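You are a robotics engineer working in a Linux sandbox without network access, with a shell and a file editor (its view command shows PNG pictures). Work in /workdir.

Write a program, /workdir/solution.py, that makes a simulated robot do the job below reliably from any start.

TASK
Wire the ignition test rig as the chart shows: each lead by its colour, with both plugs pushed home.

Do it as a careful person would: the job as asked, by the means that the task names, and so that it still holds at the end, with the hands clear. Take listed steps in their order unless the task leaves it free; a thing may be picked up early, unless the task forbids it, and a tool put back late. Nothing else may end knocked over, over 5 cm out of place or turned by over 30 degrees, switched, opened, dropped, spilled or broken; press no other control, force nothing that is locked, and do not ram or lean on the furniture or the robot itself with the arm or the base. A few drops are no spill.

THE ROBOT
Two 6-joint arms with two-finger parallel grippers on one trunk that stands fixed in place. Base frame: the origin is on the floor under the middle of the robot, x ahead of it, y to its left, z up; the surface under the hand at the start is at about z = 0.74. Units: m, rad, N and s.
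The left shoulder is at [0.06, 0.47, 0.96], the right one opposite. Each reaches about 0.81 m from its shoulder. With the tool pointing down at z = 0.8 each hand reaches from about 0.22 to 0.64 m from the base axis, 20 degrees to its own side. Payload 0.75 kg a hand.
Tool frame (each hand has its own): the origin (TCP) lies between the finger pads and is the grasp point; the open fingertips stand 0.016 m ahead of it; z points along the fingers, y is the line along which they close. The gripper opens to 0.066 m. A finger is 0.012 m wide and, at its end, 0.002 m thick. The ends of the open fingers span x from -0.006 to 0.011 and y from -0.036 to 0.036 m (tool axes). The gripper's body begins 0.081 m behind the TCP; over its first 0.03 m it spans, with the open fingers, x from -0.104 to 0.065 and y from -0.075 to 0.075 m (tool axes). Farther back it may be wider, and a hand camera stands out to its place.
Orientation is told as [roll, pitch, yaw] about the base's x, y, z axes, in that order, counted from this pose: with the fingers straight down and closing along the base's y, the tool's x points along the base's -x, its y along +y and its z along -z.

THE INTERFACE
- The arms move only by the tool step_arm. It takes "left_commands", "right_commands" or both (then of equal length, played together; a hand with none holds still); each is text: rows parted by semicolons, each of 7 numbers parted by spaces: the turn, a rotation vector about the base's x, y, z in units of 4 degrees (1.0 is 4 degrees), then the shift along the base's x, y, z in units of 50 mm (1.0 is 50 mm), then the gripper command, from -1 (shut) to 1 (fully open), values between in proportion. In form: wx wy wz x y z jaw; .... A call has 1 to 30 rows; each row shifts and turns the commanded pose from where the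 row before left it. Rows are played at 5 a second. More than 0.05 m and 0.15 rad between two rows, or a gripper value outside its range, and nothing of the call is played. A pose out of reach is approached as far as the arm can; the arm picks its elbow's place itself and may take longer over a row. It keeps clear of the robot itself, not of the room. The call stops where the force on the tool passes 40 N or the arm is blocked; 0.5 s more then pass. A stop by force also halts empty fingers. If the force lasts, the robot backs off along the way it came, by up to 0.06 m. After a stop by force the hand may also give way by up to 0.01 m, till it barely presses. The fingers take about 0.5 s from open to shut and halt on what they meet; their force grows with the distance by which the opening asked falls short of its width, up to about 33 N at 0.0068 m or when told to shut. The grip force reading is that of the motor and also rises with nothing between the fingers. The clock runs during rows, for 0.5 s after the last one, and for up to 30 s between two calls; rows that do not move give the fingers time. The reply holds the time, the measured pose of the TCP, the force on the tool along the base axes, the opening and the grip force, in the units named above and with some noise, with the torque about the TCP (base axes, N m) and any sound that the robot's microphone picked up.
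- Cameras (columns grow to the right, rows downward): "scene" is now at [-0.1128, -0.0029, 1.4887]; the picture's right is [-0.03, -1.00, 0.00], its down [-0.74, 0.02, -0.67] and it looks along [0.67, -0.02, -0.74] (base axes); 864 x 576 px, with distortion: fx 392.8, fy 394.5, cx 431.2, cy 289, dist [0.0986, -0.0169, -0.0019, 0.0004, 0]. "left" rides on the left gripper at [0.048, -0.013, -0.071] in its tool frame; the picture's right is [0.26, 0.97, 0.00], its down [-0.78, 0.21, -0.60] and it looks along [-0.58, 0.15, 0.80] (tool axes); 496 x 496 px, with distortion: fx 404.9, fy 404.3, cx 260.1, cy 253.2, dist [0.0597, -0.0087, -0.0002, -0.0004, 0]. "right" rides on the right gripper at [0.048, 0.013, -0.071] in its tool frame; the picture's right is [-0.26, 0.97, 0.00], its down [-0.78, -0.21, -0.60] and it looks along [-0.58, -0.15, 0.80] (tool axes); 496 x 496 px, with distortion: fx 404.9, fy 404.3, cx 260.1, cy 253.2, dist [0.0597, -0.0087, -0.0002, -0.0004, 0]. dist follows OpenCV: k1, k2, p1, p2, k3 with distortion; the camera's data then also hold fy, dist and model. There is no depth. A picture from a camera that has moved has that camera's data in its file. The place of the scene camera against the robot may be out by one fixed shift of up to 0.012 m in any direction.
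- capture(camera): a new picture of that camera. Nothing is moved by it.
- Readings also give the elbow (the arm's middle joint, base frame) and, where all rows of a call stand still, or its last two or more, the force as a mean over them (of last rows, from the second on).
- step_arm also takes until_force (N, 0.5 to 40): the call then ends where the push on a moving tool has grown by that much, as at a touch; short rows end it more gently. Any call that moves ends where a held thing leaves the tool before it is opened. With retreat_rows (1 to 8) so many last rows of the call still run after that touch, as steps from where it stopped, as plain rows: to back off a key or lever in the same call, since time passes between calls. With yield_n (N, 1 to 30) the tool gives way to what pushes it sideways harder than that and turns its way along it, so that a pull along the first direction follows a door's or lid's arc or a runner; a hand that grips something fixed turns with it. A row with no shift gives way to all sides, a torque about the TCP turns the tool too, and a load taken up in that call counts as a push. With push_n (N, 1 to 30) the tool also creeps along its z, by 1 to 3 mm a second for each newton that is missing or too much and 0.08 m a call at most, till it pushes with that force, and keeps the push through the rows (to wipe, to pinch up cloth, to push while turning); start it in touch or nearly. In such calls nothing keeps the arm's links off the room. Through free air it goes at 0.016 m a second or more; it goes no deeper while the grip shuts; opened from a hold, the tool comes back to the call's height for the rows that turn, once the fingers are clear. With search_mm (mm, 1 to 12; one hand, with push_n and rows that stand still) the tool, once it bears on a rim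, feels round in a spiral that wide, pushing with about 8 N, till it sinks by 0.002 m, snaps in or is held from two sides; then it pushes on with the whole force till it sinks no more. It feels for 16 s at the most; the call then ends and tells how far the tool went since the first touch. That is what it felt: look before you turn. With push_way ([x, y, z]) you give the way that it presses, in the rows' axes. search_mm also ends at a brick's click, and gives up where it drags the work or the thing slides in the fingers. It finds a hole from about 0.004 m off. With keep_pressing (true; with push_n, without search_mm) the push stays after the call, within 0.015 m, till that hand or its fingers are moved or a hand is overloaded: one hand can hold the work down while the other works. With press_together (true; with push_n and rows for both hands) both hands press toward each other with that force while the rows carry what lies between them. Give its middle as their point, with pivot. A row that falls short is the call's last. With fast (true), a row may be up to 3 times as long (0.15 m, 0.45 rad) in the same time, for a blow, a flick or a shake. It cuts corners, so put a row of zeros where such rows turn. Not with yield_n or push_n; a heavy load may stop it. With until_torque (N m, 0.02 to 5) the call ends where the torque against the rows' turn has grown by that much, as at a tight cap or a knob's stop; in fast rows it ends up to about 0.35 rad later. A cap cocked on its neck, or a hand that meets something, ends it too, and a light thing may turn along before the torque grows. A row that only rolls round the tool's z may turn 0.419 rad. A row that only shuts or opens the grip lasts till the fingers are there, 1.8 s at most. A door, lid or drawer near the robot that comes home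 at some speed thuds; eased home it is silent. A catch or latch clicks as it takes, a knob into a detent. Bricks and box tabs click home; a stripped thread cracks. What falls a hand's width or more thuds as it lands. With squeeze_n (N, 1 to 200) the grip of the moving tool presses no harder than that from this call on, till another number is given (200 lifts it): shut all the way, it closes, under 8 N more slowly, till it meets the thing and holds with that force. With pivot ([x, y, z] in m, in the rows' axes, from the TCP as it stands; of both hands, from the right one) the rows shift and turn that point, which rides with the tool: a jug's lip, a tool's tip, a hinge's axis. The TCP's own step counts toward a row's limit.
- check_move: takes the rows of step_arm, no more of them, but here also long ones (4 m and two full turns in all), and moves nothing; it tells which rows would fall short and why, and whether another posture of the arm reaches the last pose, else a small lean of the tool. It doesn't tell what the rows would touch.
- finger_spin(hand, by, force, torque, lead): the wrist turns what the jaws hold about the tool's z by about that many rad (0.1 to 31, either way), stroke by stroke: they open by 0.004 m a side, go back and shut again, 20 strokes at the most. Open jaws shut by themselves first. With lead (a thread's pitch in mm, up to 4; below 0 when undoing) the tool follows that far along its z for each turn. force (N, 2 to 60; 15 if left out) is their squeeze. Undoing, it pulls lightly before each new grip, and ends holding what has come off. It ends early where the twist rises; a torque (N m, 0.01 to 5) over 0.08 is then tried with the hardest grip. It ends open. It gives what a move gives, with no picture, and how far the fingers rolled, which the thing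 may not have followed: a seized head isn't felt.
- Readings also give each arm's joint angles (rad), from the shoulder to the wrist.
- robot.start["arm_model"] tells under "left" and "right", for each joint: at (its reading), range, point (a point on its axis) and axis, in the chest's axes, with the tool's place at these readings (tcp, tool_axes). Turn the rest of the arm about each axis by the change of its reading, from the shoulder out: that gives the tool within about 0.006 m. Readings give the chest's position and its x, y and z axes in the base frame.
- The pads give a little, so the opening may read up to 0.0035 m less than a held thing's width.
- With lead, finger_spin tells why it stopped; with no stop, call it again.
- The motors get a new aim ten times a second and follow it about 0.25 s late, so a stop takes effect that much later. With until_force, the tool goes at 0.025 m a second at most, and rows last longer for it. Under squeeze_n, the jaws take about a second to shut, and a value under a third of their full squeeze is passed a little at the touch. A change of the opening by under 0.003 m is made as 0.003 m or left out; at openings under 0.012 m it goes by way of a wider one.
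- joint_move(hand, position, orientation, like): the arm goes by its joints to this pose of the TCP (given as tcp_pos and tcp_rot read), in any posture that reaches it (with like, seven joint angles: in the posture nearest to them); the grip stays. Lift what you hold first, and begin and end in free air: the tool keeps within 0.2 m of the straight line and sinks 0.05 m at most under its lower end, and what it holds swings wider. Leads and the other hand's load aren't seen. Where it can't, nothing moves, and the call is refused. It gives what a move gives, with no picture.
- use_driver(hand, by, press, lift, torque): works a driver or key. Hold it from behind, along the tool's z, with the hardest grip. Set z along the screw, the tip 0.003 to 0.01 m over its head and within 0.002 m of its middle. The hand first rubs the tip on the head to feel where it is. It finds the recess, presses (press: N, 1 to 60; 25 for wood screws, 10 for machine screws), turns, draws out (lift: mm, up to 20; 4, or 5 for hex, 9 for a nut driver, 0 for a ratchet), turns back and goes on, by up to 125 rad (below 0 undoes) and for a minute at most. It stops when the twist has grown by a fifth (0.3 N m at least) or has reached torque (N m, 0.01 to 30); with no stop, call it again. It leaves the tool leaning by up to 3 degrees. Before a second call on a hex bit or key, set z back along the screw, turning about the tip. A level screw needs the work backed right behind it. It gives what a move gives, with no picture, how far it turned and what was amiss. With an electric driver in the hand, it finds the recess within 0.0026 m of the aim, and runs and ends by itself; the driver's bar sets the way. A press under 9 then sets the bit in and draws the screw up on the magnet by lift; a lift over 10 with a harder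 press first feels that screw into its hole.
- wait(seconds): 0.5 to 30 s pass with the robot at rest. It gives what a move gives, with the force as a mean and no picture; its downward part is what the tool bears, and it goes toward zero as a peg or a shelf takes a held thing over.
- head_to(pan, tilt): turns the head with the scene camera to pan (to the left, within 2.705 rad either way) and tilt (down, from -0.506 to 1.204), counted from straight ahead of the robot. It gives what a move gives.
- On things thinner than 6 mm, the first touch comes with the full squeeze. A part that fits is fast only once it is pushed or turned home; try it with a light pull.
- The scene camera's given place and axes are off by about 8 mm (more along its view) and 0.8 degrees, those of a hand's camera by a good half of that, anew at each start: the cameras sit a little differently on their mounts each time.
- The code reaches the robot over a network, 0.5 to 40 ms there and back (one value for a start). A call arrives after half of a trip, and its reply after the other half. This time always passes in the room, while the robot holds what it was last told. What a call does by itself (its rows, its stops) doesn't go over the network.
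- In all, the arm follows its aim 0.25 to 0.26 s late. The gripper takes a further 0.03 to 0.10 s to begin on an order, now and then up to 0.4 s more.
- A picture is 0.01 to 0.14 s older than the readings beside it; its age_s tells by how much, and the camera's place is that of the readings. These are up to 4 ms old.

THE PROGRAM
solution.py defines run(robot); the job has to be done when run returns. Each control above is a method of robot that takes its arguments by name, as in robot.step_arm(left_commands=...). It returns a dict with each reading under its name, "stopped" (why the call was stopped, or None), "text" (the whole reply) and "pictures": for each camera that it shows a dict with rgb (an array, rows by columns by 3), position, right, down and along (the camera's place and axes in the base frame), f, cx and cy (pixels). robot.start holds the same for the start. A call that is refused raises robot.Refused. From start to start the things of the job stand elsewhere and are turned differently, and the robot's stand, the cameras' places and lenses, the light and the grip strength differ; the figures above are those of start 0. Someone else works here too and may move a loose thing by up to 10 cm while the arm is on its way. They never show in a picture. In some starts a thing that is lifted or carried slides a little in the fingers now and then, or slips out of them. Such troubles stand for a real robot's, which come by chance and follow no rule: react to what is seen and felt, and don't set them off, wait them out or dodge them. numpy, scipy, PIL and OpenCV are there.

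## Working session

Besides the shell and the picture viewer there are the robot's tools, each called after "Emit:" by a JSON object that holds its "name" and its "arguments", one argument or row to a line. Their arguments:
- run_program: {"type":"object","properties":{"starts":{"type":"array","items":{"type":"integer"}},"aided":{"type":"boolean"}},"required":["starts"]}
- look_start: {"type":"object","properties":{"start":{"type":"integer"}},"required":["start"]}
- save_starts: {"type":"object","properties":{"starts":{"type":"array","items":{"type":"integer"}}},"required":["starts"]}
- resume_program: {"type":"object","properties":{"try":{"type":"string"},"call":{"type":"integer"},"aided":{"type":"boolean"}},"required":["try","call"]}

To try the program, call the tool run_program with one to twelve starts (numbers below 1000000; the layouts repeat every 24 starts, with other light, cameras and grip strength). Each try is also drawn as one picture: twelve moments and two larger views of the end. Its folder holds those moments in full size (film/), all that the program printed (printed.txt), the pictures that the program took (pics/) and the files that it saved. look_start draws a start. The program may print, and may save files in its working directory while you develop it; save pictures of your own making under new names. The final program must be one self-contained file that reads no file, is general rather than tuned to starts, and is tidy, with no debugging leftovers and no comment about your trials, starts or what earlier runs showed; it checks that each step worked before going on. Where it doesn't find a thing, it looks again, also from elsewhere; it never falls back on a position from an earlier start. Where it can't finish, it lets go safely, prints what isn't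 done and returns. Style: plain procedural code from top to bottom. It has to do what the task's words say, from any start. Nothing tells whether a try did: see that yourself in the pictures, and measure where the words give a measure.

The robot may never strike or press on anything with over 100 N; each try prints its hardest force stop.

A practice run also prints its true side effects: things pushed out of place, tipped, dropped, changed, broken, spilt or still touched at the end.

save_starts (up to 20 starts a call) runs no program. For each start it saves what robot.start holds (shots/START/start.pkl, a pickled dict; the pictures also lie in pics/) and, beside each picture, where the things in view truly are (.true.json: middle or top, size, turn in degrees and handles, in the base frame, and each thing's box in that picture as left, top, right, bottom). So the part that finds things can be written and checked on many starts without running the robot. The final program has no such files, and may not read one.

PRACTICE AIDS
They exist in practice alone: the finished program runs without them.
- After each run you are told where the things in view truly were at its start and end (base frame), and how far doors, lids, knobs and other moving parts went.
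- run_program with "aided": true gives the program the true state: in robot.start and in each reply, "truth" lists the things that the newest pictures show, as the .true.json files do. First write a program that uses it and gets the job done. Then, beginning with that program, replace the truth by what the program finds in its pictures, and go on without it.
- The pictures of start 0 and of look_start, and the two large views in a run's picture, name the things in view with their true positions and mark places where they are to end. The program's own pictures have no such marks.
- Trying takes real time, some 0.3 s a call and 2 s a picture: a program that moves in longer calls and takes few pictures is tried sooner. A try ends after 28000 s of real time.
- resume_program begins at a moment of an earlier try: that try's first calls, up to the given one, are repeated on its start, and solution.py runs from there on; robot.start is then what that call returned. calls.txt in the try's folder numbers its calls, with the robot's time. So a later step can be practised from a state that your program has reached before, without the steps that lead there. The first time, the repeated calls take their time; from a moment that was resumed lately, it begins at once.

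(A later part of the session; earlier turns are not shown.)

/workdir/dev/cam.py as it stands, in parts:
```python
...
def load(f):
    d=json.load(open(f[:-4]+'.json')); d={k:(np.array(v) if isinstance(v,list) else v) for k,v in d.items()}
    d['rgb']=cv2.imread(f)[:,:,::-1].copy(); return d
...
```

```bash
cd /workdir; cat dev/util.py dev/see.sh dev/mm.py dev/t5.py dev/t15.py dev/t8.py; ls runs/019_start9/pics | head -40; cat runs/019_start9/calls.txt | head -20; python3 -c "
import json;d=json.load(open('shots/9/pics/'+sorted(__import__('os').listdir('shots/9/pics'))[0]));print(d)"; ls shots/9 shots/9/pics
```

```text
import json,cv2,glob,numpy as np
np.set_printoptions(precision=4,suppress=True,linewidth=200)
def loadv(f,mod=None):
    f=glob.glob(f)[0]
    d=json.load(open(f[:-4]+'.json')); d['rgb']=cv2.imread(f)[:,:,::-1]
    return {'rgb': np.asarray(d['rgb'], np.float32), 'eye': np.array(d['position'], float),
            'axes': np.array([d['right'], d['down'], d['along']], float),
            'lens': np.array([[d['f'], 0, d['cx']], [0, d['fy'], d['cy']], [0, 0, 1.0]]),'dist': np.array(d['dist'], float)}
def crop(v,pts,size=150,z=3,cols=None,centre=None,gain=1.3):
    c=np.clip(np.mean(pts,0) if centre is None else centre,size/2,np.array(v['rgb'].shape[1::-1])-size/2-1).astype(int)-size//2
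    im=np.clip(v['rgb'][c[1]:c[1]+size,c[0]:c[0]+size,::-1]*gain,0,255).astype(np.uint8)
    im=cv2.resize(im,None,fx=z,fy=z,interpolation=cv2.INTER_CUBIC)
    for k,p in enumerate(pts):
        q=(p-c+0.5)*z-0.5; cv2.circle(im,(int(round(q[0])),int(round(q[1]))),1,(255,0,255) if cols is None or cols[k] else (255,255,255),-1)
    return np.ascontiguousarray(im[::-1,::-1]) if v['rgb'].shape[0]==v['rgb'].shape[1] else im
def sheet(ims,cols,out='/workdir/dev/a.png'):
    ims=list(ims)+[np.zeros_like(ims[0])]*(-len(ims)%cols)
    cv2.imwrite(out,np.vstack([np.hstack(ims[i:i+cols]) for i in range(0,len(ims),cols)]))
#!/bin/bash
# see.sh run cols scale [first last] : montage of the program's pictures
cd /workdir/runs/$1*/pics; f=$(ls *.png | grep -v ^000 | grep "${6:-png}" | sort -n | awk -F_ -v a=${4:-0} -v b=${5:-99999} '$1+0>=a && $1+0<=b'); python3 /workdir/dev/mm.py /workdir/dev/a.png $2 $3 $f
import sys,cv2,numpy as np,os,glob
# usage: mm.py out cols scale files...
out,cols,sc=sys.argv[1],int(sys.argv[2]),float(sys.argv[3])
ims=[]
for f in sys.argv[4:]:
    im=cv2.imread(f)
    if ('left' in os.path.basename(f) or 'right' in os.path.basename(f)) and im.shape[0]==im.shape[1]: im=im[::-1,::-1].copy()
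    im=cv2.resize(im,None,fx=sc,fy=sc,interpolation=cv2.INTER_AREA if sc<1 else cv2.INTER_CUBIC)
    cv2.putText(im,os.path.basename(f)[:-4],(4,14),0,0.5,(0,255,255),1)
    ims.append(im)
H=max(i.shape[0] for i in ims);W=max(i.shape[1] for i in ims)
rows=-(-len(ims)//cols)
o=np.zeros((rows*H,cols*W,3),np.uint8)
for k,i in enumerate(ims): o[k//cols*H:k//cols*H+i.shape[0],k%cols*W:k%cols*W+i.shape[1]]=i
cv2.imwrite(out,o)
from base import *
import pickle,json,time
for s in range(24):
    d=pickle.load(open(f'../shots/{s}/start.pkl','rb'))
    v=as_view(d['pictures']['scene'])
    T=[t for t in json.load(open(f'../shots/{s}/pics/000_scene.true.json'))['things'] if 'plug' in t['name']]
    t0=time.time()
    grid,rgb,seen=top_view(v,(0.22,-0.5),(max(t['centre'][0] for t in T)+0.04,0.55),0.0015,0.746)
    maps=colour_maps(rgb,0.0015)
    out=''
    for c in maps:
        f=plug_candidates(maps[c],grid,0.0015,np.radians(np.arange(0,360,10)),3)
        out+=' '+c[:3]
        for p in f:
            t=min((t for t in T if c in t['name']),key=lambda t:np.linalg.norm(p['place']-t['centre']))
            e=np.linalg.norm(p['place']-t['centre'])
            out+=' %.2f'%p['score']+('(%d)'%np.degrees(wrap(p['yaw']-np.radians(t['yaw']+90))) if e<0.028 else 'X')
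    print(s,out,'%.1f'%(time.time()-t0))
import sys,pickle; sys.path.insert(0,'/workdir/dev')
from base import *
from util import *
log,c,model,sv=pickle.load(open('/workdir/runs/019_start9/log.pkl','rb'))
bot={'model':model,'reading':{'chest position':[0,0,0.96]}}
off={'left':np.radians([-0.2,-0.13,-0.05,1.51,-1.99,-3.34]),'right':np.radians([-0.95,0.05,-0.31,0.89,0.59,0.98])}
names=[11,13,16,18,20,22,25,27,29,32,34,42,45,47,49,52,54,56,59,61,63,65]
V={}
for n,(h,v,(p,A),q,slack,tg) in zip(names,log):
    t=tool_view(v,p,A); q=inverse(bot,h,q,p,A); p,A,_=forward(bot,h,q+off[h])
    V[n]=dict(t,eye=p+A@t['eye'],axes=t['axes']@A.T)
def tri(name,obs):
    M=np.zeros((3,3));b=np.zeros(3)
    for n,px in obs:
        d=rays(V[n],[495-2*np.array(px)])[0]; P=np.eye(3)-np.outer(d,d); M+=P; b+=P@V[n]['eye']
    print(name,np.linalg.solve(M,b)-[0.5648,0.0535,0])
tri('hub',[(25,(202,37)),(27,(137,50)),(32,(165,32)),(56,(67,43))])
tri('cdi',[(47,(88,26)),(49,(93,28)),(52,(140,43))])
tri('fins',[(13,(172,48)),(16,(126,44)),(22,(87,50))])
tri('block top front right',[(16,(173,85)),(22,(97,77)),(20,(104,66))])
tri('lamp',[(11,(204,55)),(13,(35,-2))])
# side view of the film
from base import *
from util import *
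R='../runs/'
def pin_hidden(v,s,P,pin):
    ax=plug_axis(s); d=v['eye']-P; k=(PLUG[1]-(P-s[:3])@ax)/(d@ax); X=P+k[:,None]*d-s[:3]-PLUG[1]*ax
    return pin&(k>0)&(np.linalg.norm(X,axis=1)<BARREL+0.0003)
items=[('004*/pics/011_left.png','blue'),('004*/pics/051_right.png','blue'),('004*/pics/047_right.png','red'),('008*/pics/042_left.png','blue'),('008*/pics/046_left.png','blue'),('007*/pics/032_left.png','blue'),('008*/pics/060_left.png','blue'),('004*/pics/049_right.png','red')]
V=[];X=[]
for f,c in items:
    v=loadv(R+f); e=v['eye']
    grid,rgb,seen=top_view(v,e[:2]+[0.0,-0.08],e[:2]+[0.14,0.08],0.001,0.746)
    p=plug_candidates(colour_maps(rgb,0.001)[c]*seen,grid,0.001,np.radians(np.arange(-10,40,3)),1)[0]
    V.append(v);X.append(np.r_[p['place'],p['yaw'],0])
x=np.r_[PLUG,np.ravel(X)];x0=x.copy()
for reach in (10,6,4,3,2,2,2,2):
    obs=[]
    for k,v in enumerate(V):
        P,I,pin=plug_outline(v,x[8+5*k:13+5*k],x[:8]);p,n=outward(v,P,I)
        off,st=find_edges(v['rgb'],p,n,reach,any_step); obs.append((p+n*off[:,None],n,ramp(st,0.04,0.1)*in_picture(v,p,4)*~pin_hidden(v,x[8+5*k:13+5*k],P[0],pin)))
    def res(x):
        r=[((project(v,plug_outline(v,x[8+5*k:13+5*k],x[:8])[0][0])-o[0])*o[1]).sum(1)*o[2] for k,(v,o) in enumerate(zip(V,obs))]
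        return np.r_[np.concatenate(r),x[12::5]/0.1,(x[0]-0.025)/0.0001,(x[3]-x0[3])/0.0005]
    o=least_squares(res,x,loss='cauchy',f_scale=0.5,x_scale=np.r_[[0.001]*8,[0.001,0.001,0.001,0.03,0.03]*len(V)],max_nfev=20);x=o.x
    print(x[:8],np.median(np.abs(o.fun)))
print(x[8:].reshape(-1,5),x0[8:].reshape(-1,5))
sheet([crop(v,project(v,plug_outline(v,x[8+5*k:13+5*k],x[:8])[0][0]),180,2) for k,v in enumerate(V)],4)
000_left.json
000_left.png
000_right.json
000_right.png
000_scene.json
000_scene.png
005_scene.json
005_scene.png
009_left.json
009_left.png
011_left.json
011_left.png
013_left.json
013_left.png
016_left.json
016_left.png
018_left.json
018_left.png
020_left.json
020_left.png
022_left.json
022_left.png
025_left.json
025_left.png
027_left.json
027_left.png
029_left.json
029_left.png
032_left.json
032_left.png
034_left.json
034_left.png
040_right.json
040_right.png
042_right.json
042_right.png
045_right.json
045_right.png
047_right.json
047_right.png
1 2.0 s step_arm
2 4.4 s step_arm
3 5.4 s head_to
4 5.5 s capture
5 9.5 s step_arm
6 11.4 s step_arm
7 11.4 s capture
8 13.6 s step_arm
9 13.6 s capture
10 15.5 s step_arm
11 15.5 s capture
12 16.6 s step_arm
13 16.6 s capture
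14 18.4 s step_arm
15 18.4 s capture
16 20.3 s step_arm
17 20.3 s capture
18 21.4 s step_arm
19 21.4 s capture
20 22.6 s step_arm
{'position': [0.3148, 0.1945, 1.1227], 'right': [-0.2546, 0.967, 0.0129], 'down': [0.7829, 0.1982, 0.5897], 'along': [0.5677, 0.1601, -0.8075], 'f': 404.9, 'cx': 260.1, 'cy': 253.2, 'fy': 404.3, 'dist': [0.0597, -0.0087, -0.0002, -0.0004, 0], 'model': 'radial', 'age_s': 0.035}
shots/9:
pics
start.pkl

shots/9/pics:
000_left.json
000_left.png
000_left.true.json
000_right.json
000_right.png
000_right.true.json
000_scene.json
000_scene.png
000_scene.true.json
```

```bash
cd /workdir; python3 dev/mm.py dev/a.png 2 1 runs/019_start9/pics/005_scene.png runs/019_start12/pics/005_scene.png runs/019_start0/pics/005_scene.png runs/019_start21/pics/005_scene.png; cat shots/9/pics/000_scene.true.json | head -c 1800
```

```text
{"time_s": 0.0, "things": [{"name": "green test lead", "centre": [0.403, 0.233, 0.744], "corners": [[0.363, 0.256, 0.746], [0.365, 0.202, 0.743], [0.465, 0.2, 0.746], [0.468, 0.267, 0.746]], "top_z": 0.746, "box": [282, 319, 321, 364]}, {"name": "green bullet plug", "centre": [0.491, 0.267, 0.746], "size": [0.012, 0.012, 0.05], "yaw": -89.0, "tilt": 90, "foot_top_z": [0.74, 0.752], "box": [288, 304, 295, 322]}, {"name": "green bullet plug", "centre": [0.488, 0.201, 0.746], "size": [0.012, 0.012, 0.05], "yaw": -89.0, "tilt": 90, "foot_top_z": [0.74, 0.752], "box": [318, 303, 324, 320]}, {"name": "yellow test lead", "centre": [0.424, 0.264, 0.743], "corners": [[0.38, 0.281, 0.742], [0.389, 0.233, 0.742], [0.493, 0.235, 0.746], [0.481, 0.305, 0.746]], "top_z": 0.746, "box": [268, 311, 307, 357]}, {"name": "yellow bullet plug", "centre": [0.504, 0.307, 0.746], "size": [0.012, 0.012, 0.05], "yaw": -86.0, "tilt": 90, "foot_top_z": [0.74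, 0.752], "box": [271, 301, 278, 317]}, {"name": "yellow bullet plug", "centre": [0.516, 0.235, 0.746], "size": [0.012, 0.012, 0.05], "yaw": -90.0, "tilt": 90, "foot_top_z": [0.74, 0.752], "box": [304, 295, 311, 312]}, {"name": "red test lead", "centre": [0.305, -0.25, 0.743], "corners": [[0.255, -0.232, 0.742], [0.269, -0.289, 0.742], [0.385, -0.266, 0.746], [0.368, -0.198, 0.746]], "top_z": 0.746, "box": [499, 334, 555, 392]}, {"name": "red bullet plug", "centre": [0.39, -0.192, 0.746], "size": [0.012, 0.012, 0.05], "yaw": -76.0, "tilt": 90, "foot_top_z": [0.74, 0.752], "box": [490, 325, 501, 344]}, {"name": "red bullet plug", "centre": [0.407, -0.26, 0.746], "size": [0.012, 0.012, 0.05], "yaw": -76.0, "tilt": 90, "foot_top_z": [0.74, 0.752], "box": [517, 318, 530, 335]}, {"name": "blue test lead", "centre": [0.377, 0.101, 0.743], "corners": 
```

View /workdir/dev/a.png

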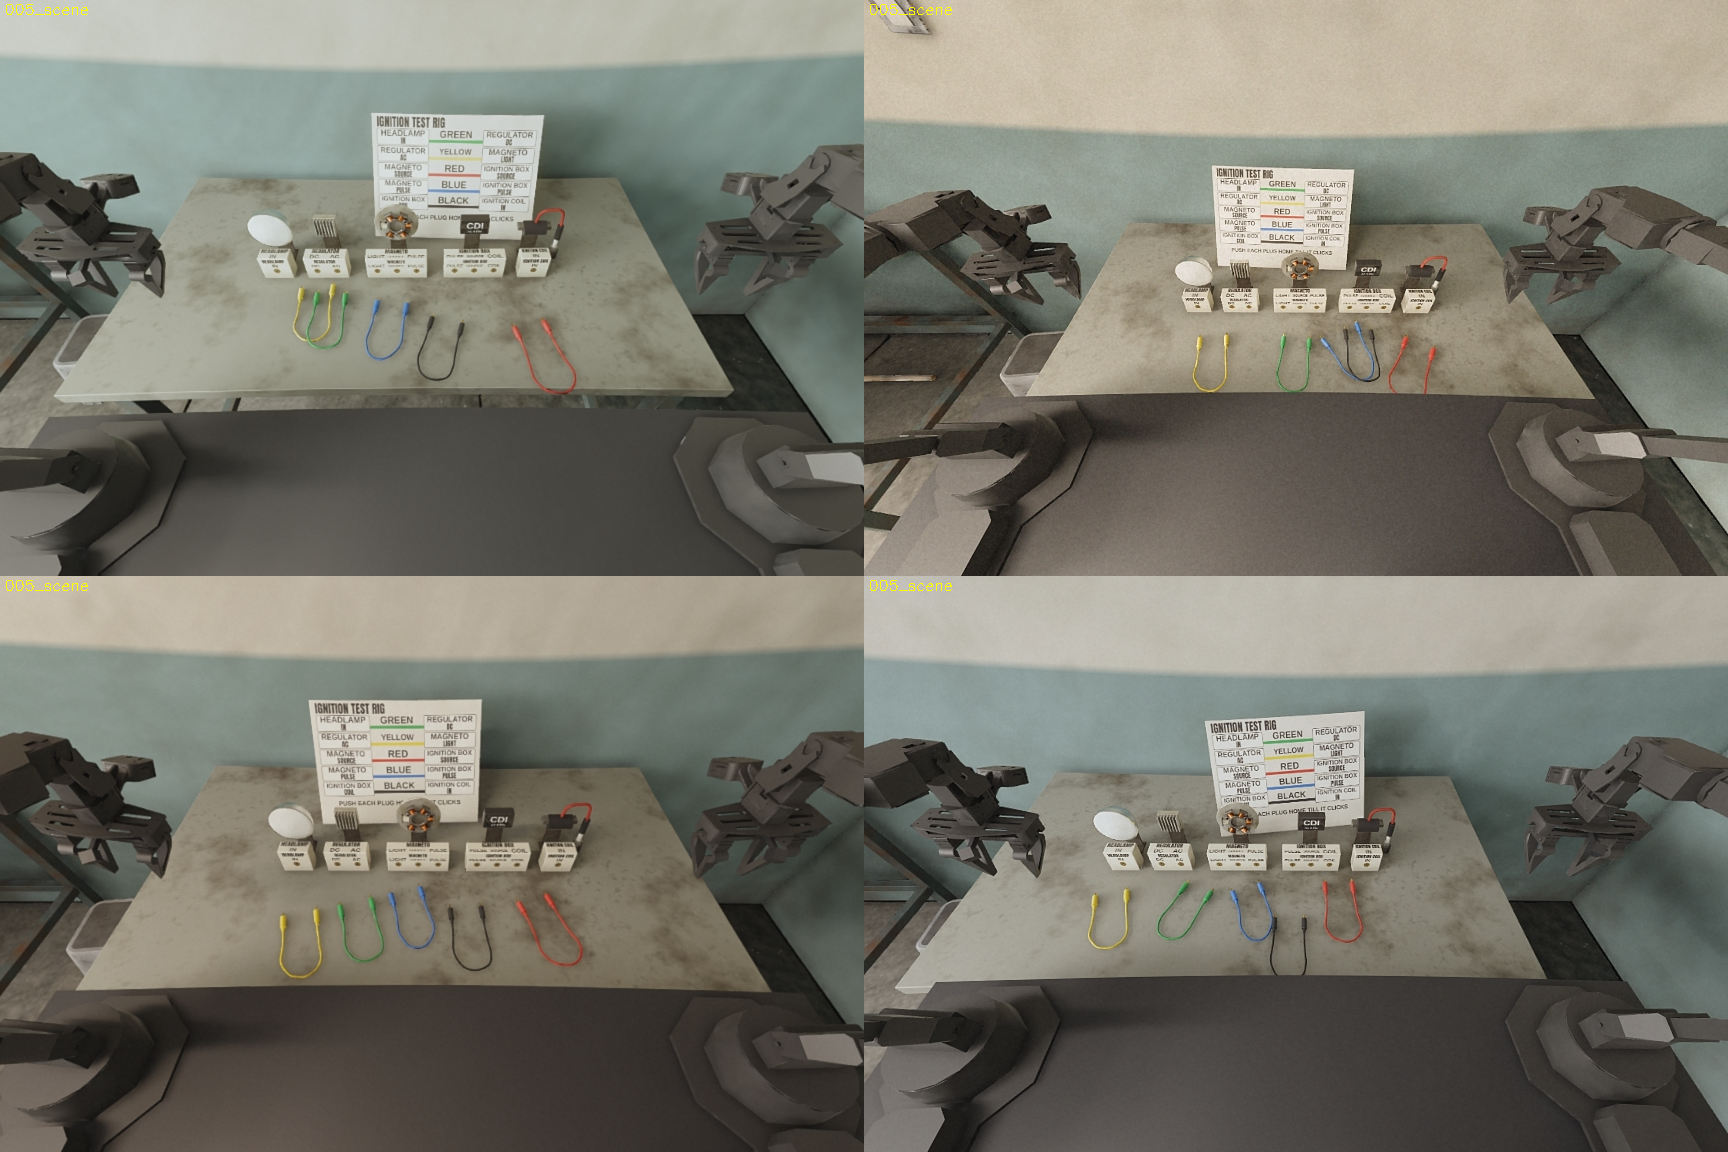

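```bash
cd /workdir; ls runs/018_start0/pics/*.png runs/008_start0/pics/*.png runs/009_start0/pics/*.png | tr '\n' ' '; python3 dev/mm.py dev/a.png 3 1 runs/008_start0/pics/042_left.png runs/008_start0/pics/046_left.png $(ls runs/009_start0/pics/*left.png | tail -2) $(ls runs/018_start0/pics/*left.png | tail -2)
```

```text
runs/008_start0/pics/042_left.png runs/008_start0/pics/046_left.png runs/008_start0/pics/060_left.png runs/008_start0/pics/064_left.png runs/008_start0/pics/066_left.png runs/008_start0/pics/067_scene.png runs/009_start0/pics/072_left.png runs/009_start0/pics/076_left.png runs/009_start0/pics/082_left.png runs/009_start0/pics/084_left.png runs/009_start0/pics/087_left.png runs/018_start0/pics/079_left.png runs/018_start0/pics/100_left.png runs/018_start0/pics/107_left.png runs/018_start0/pics/112_left.png 
```

View /workdir/dev/a.png

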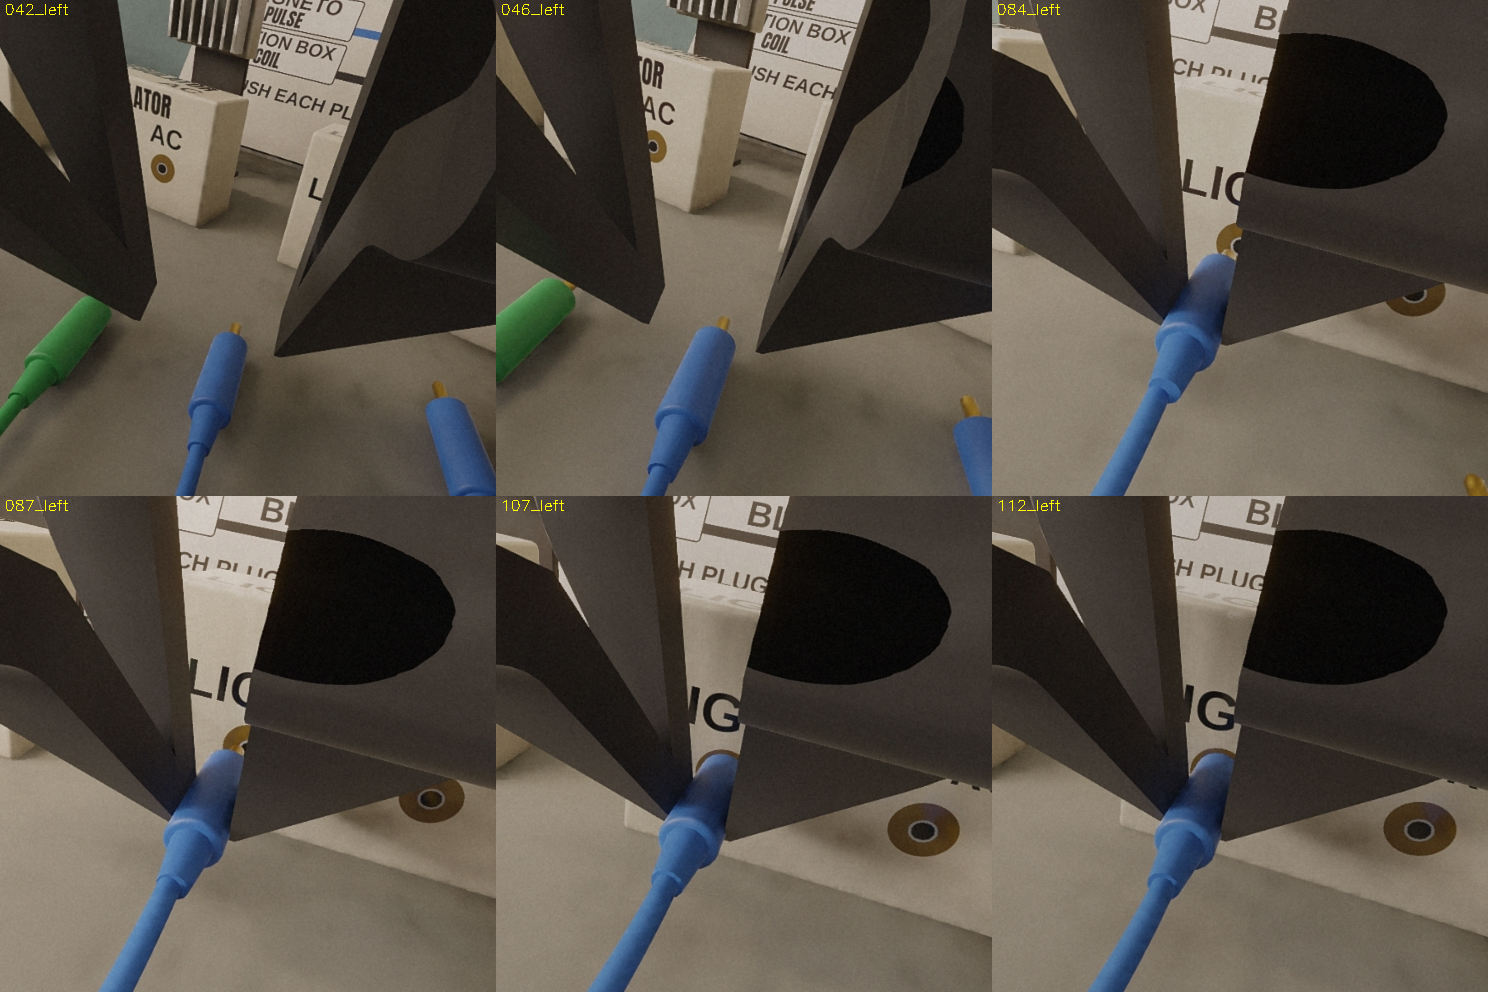

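```bash
cd /workdir; cat dev/e6.py; sed -n 1,30p runs/008_start0/printed.txt | cut -c1-220; python3 - <<'E'
import pickle
d=pickle.load(open('shots/9/start.pkl','rb'))
print(d.keys()); print(d['arm_model']['left']); print(d['text'][:1500])
E
```

```text
import pickle
def fine(bot,h):
    return inverse(bot,h,joints(bot,h),*pose(bot,h))
def run(robot):
    bot=start_state(robot); log=[]
    for h,s in (('left',1),('right',-1)):
        move(bot,h,np.array([0.3,0.45*s,1.0]),attitude())
    for h,s in (('left',1),('right',-1)):
        A=attitude(0,0.4,-0.15*s)
        settle(bot,h,np.array([0.42,0.15*s,0.83]),A)
        q=fine(bot,h); q0=q.copy()
        step=np.array([1,2.5,1.5,1.5,1.5,1.5])*1e-3
        c=np.zeros(6)
        for d in [1]*16+[-1]*32+[1]*26:
            a=forward(bot,h,q0+c); c=c+d*step; b=forward(bot,h,q0+c)
            play_rows(bot,h,[np.r_[b[0]-a[0],turn_between(a[1],b[1])]])
            r=bot['reading']; q=fine(bot,h); J=forward(bot,h,q)[2]
            log.append((h,c.copy(),q-q0,J.T@np.r_[r[h+'_force'],r[h+'_torque']],joints(bot,h)-q0))
        move(bot,h,np.array([0.3,0.45*s,1.0]),attitude())
    pickle.dump(log,open('log.pkl','wb'))
[{'place': array([0.423, 0.107, 0.746]), 'yaw': np.float64(0.41490658503988653), 'score': 0.9644959568977356}, {'place': array([0.441, 0.114, 0.746]), 'yaw': np.float64(0.3799999999999999), 'score': 0.44854047894477844}]
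 [0.4208, 0.1062, 0.7798] [-0.112, -0.398, 0.457] [-6.2, 8.6, 2.9] 0.0239 None [] 31.9
down [0.4208, 0.1072, 0.776] [-0.106, -0.396, 0.456] [-4.4, 6.3, 3.5] 0.0239 None [] 32.8
down [0.4209, 0.1072, 0.7731] [-0.105, -0.396, 0.456] [-4.9, 5.7, 3.2] 0.0239 None [] 33.8
down [0.4208, 0.1074, 0.7704] [-0.105, -0.396, 0.456] [-4.8, 4.7, 4.7] 0.0239 None [] 34.7
down [0.4209, 0.1072, 0.7676] [-0.106, -0.396, 0.456] [-3.9, 5.0, 3.0] 0.0239 None [] 35.6
down [0.4211, 0.1071, 0.7642] [-0.106, -0.396, 0.456] [-4.3, 5.0, 3.3] 0.0239 None [] 36.5
down [0.4218, 0.1069, 0.7618] [-0.11, -0.398, 0.457] [-3.2, 2.9, 3.5] 0.0239 None [] 37.4
down [0.4212, 0.1079, 0.7582] [-0.105, -0.396, 0.455] [-5.4, 6.5, 3.3] 0.0239 None [] 38.3
down [0.4215, 0.1075, 0.758] [-0.105, -0.398, 0.454] [-9.7, 11.1, 11.5] 0.0247 None [] 39.2
down [0.4217, 0.1071, 0.758] [-0.105, -0.401, 0.45] [-10.8, 12.2, 16.8] 0.0251 None [] 40.1
down [0.4218, 0.1068, 0.7579] [-0.105, -0.405, 0.449] [-13.0, 12.8, 20.9] 0.0258 None [] 41.0
down [0.4219, 0.1067, 0.7579] [-0.105, -0.407, 0.447] [-13.0, 11.3, 24.2] 0.0258 None [] 42.0
relax [0.4216, 0.1071, 0.7579] [-0.101, -0.405, 0.445] [-8.0, 9.0, 14.3] 0.0251 None [] 42.9
shut [0.4221, 0.1077, 0.7574] [-0.101, -0.405, 0.45] [-5.8, 7.4, 8.4] 0.0103 None [] 43.8
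up [0.4219, 0.1059, 0.7792] [-0.12, -0.395, 0.464] [6.2, -8.9, -5.7] 0.0103 None [] 44.5
    {'name': 'blue test lead', 'centre': [0.35, 0.032, 0.75], 'corners': [[0.303, 0.044, 0.749], [0.317, 0.001, 0.743], [0.421, 0.014, 0.746], [0.401, 0.084, 0.768]], 'top_z': 0.768}
    {'name': 'blue bullet plug', 'centre': [0.423, 0.09, 0.768], 'size': [0.012, 0.012, 0.05], 'yaw': -73.0, 'tilt': 91, 'foot_top_z': [0.761, 0.775]}
    {'name': 'blue bullet plug', 'centre': [0.443, 0.021, 0.746], 'size': [0.012, 0.012, 0.05], 'yaw': -74.0, 'tilt': 90, 'foot_top_z': [0.739, 0.753]}
dict_keys(['stopped', 'text', 'time_s', 'left_tcp_pos', 'left_tcp_rot', 'left_force', 'left_torque', 'left_width', 'left_grasp_force', 'left_joint angles', 'left_elbow', 'right_tcp_pos', 'right_tcp_rot', 'right_force', 'right_torque', 'right_width', 'right_grasp_force', 'right_joint angles', 'right_elbow', 'chest position', 'chest axes', 'head pan, tilt', 'pictures', 'arm_model'])
{'at': [0.71384, 0.14748, 0.0, 1.41372, -0.00122, 1.59785, 0.7107], 'range': [[-3.05433, 3.05433], [-1.81514, 1.22173], [0.0, 0.0], [0.03491, 3.10669], [-3.05433, 3.05433], [-1.8326, 2.19911], [-3.05433, 3.05433]], 'point': [[0.06, 0.47, -0.048], [0.06, 0.47, 0.0], [0.06, 0.47, 0.0], [0.1378, 0.4026, 0.288], [0.289, 0.2716, 0.2899], [0.3646, 0.2062, 0.2909], [0.3633, 0.2075, 0.1862]], 'axis': [[0.0, 0.0, -1.0], [0.6547, 0.7559, 0.0], [0.0, 0.0, 0.0], [0.6547, 0.7559, 0.0], [-0.7558, 0.6547, -0.0097], [0.6547, 0.7559, 0.0013], [0.0123, -0.0123, 0.9998]], 'slides': [False, False, False, False, False, False, False], 'tcp': [0.3622, 0.2086, 0.0912], 'tool_axes': [[-0.9999, 0.0023, 0.0115], [0.0025, 0.9999, 0.0123], [-0.0115, 0.0123, -0.9999]]}
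time_s: 0.0
left_tcp_pos: [0.3621, 0.2088, 1.0513]
left_tcp_rot: [0.012, 0.012, -0.002]
left_force: [-0.4, -0.1, -0.6]
left_torque: [-0.04, -0.04, 0.01]
left_width: 0.0659
left_grasp_force: 0.1
left_joint angles: [0.714, 0.147, 0.0, 1.414, -0.002, 1.599, 0.71]
left_elbow: [0.1382, 0.4029, 1.248]
right_tcp_pos: [0.3362, -0.1049, 1.0229]
right_tcp_rot: [-0.014, 0.009, 0.005]
right_force: [-0.3, -0.5, 0.5]
right_torque: [0.03, -0.06, -0.01]
right_width: 0.0659
right_grasp_force: 0.1
right_joint angles: [0.923, 0.358, 0.0, 1.204, -0.002, 1.597, 0.918]
right_elbow: [0.1569, -0.3411, 1.22]
chest position: [-0.0, 0.0001, 0.9603]
chest axes: [[1.0, 0.0004, 0.0], [-0.0004, 1.0, 0.0], [0.0, 0.0, 1.0]]
head pan, tilt: [-0.08, 0.834]
```

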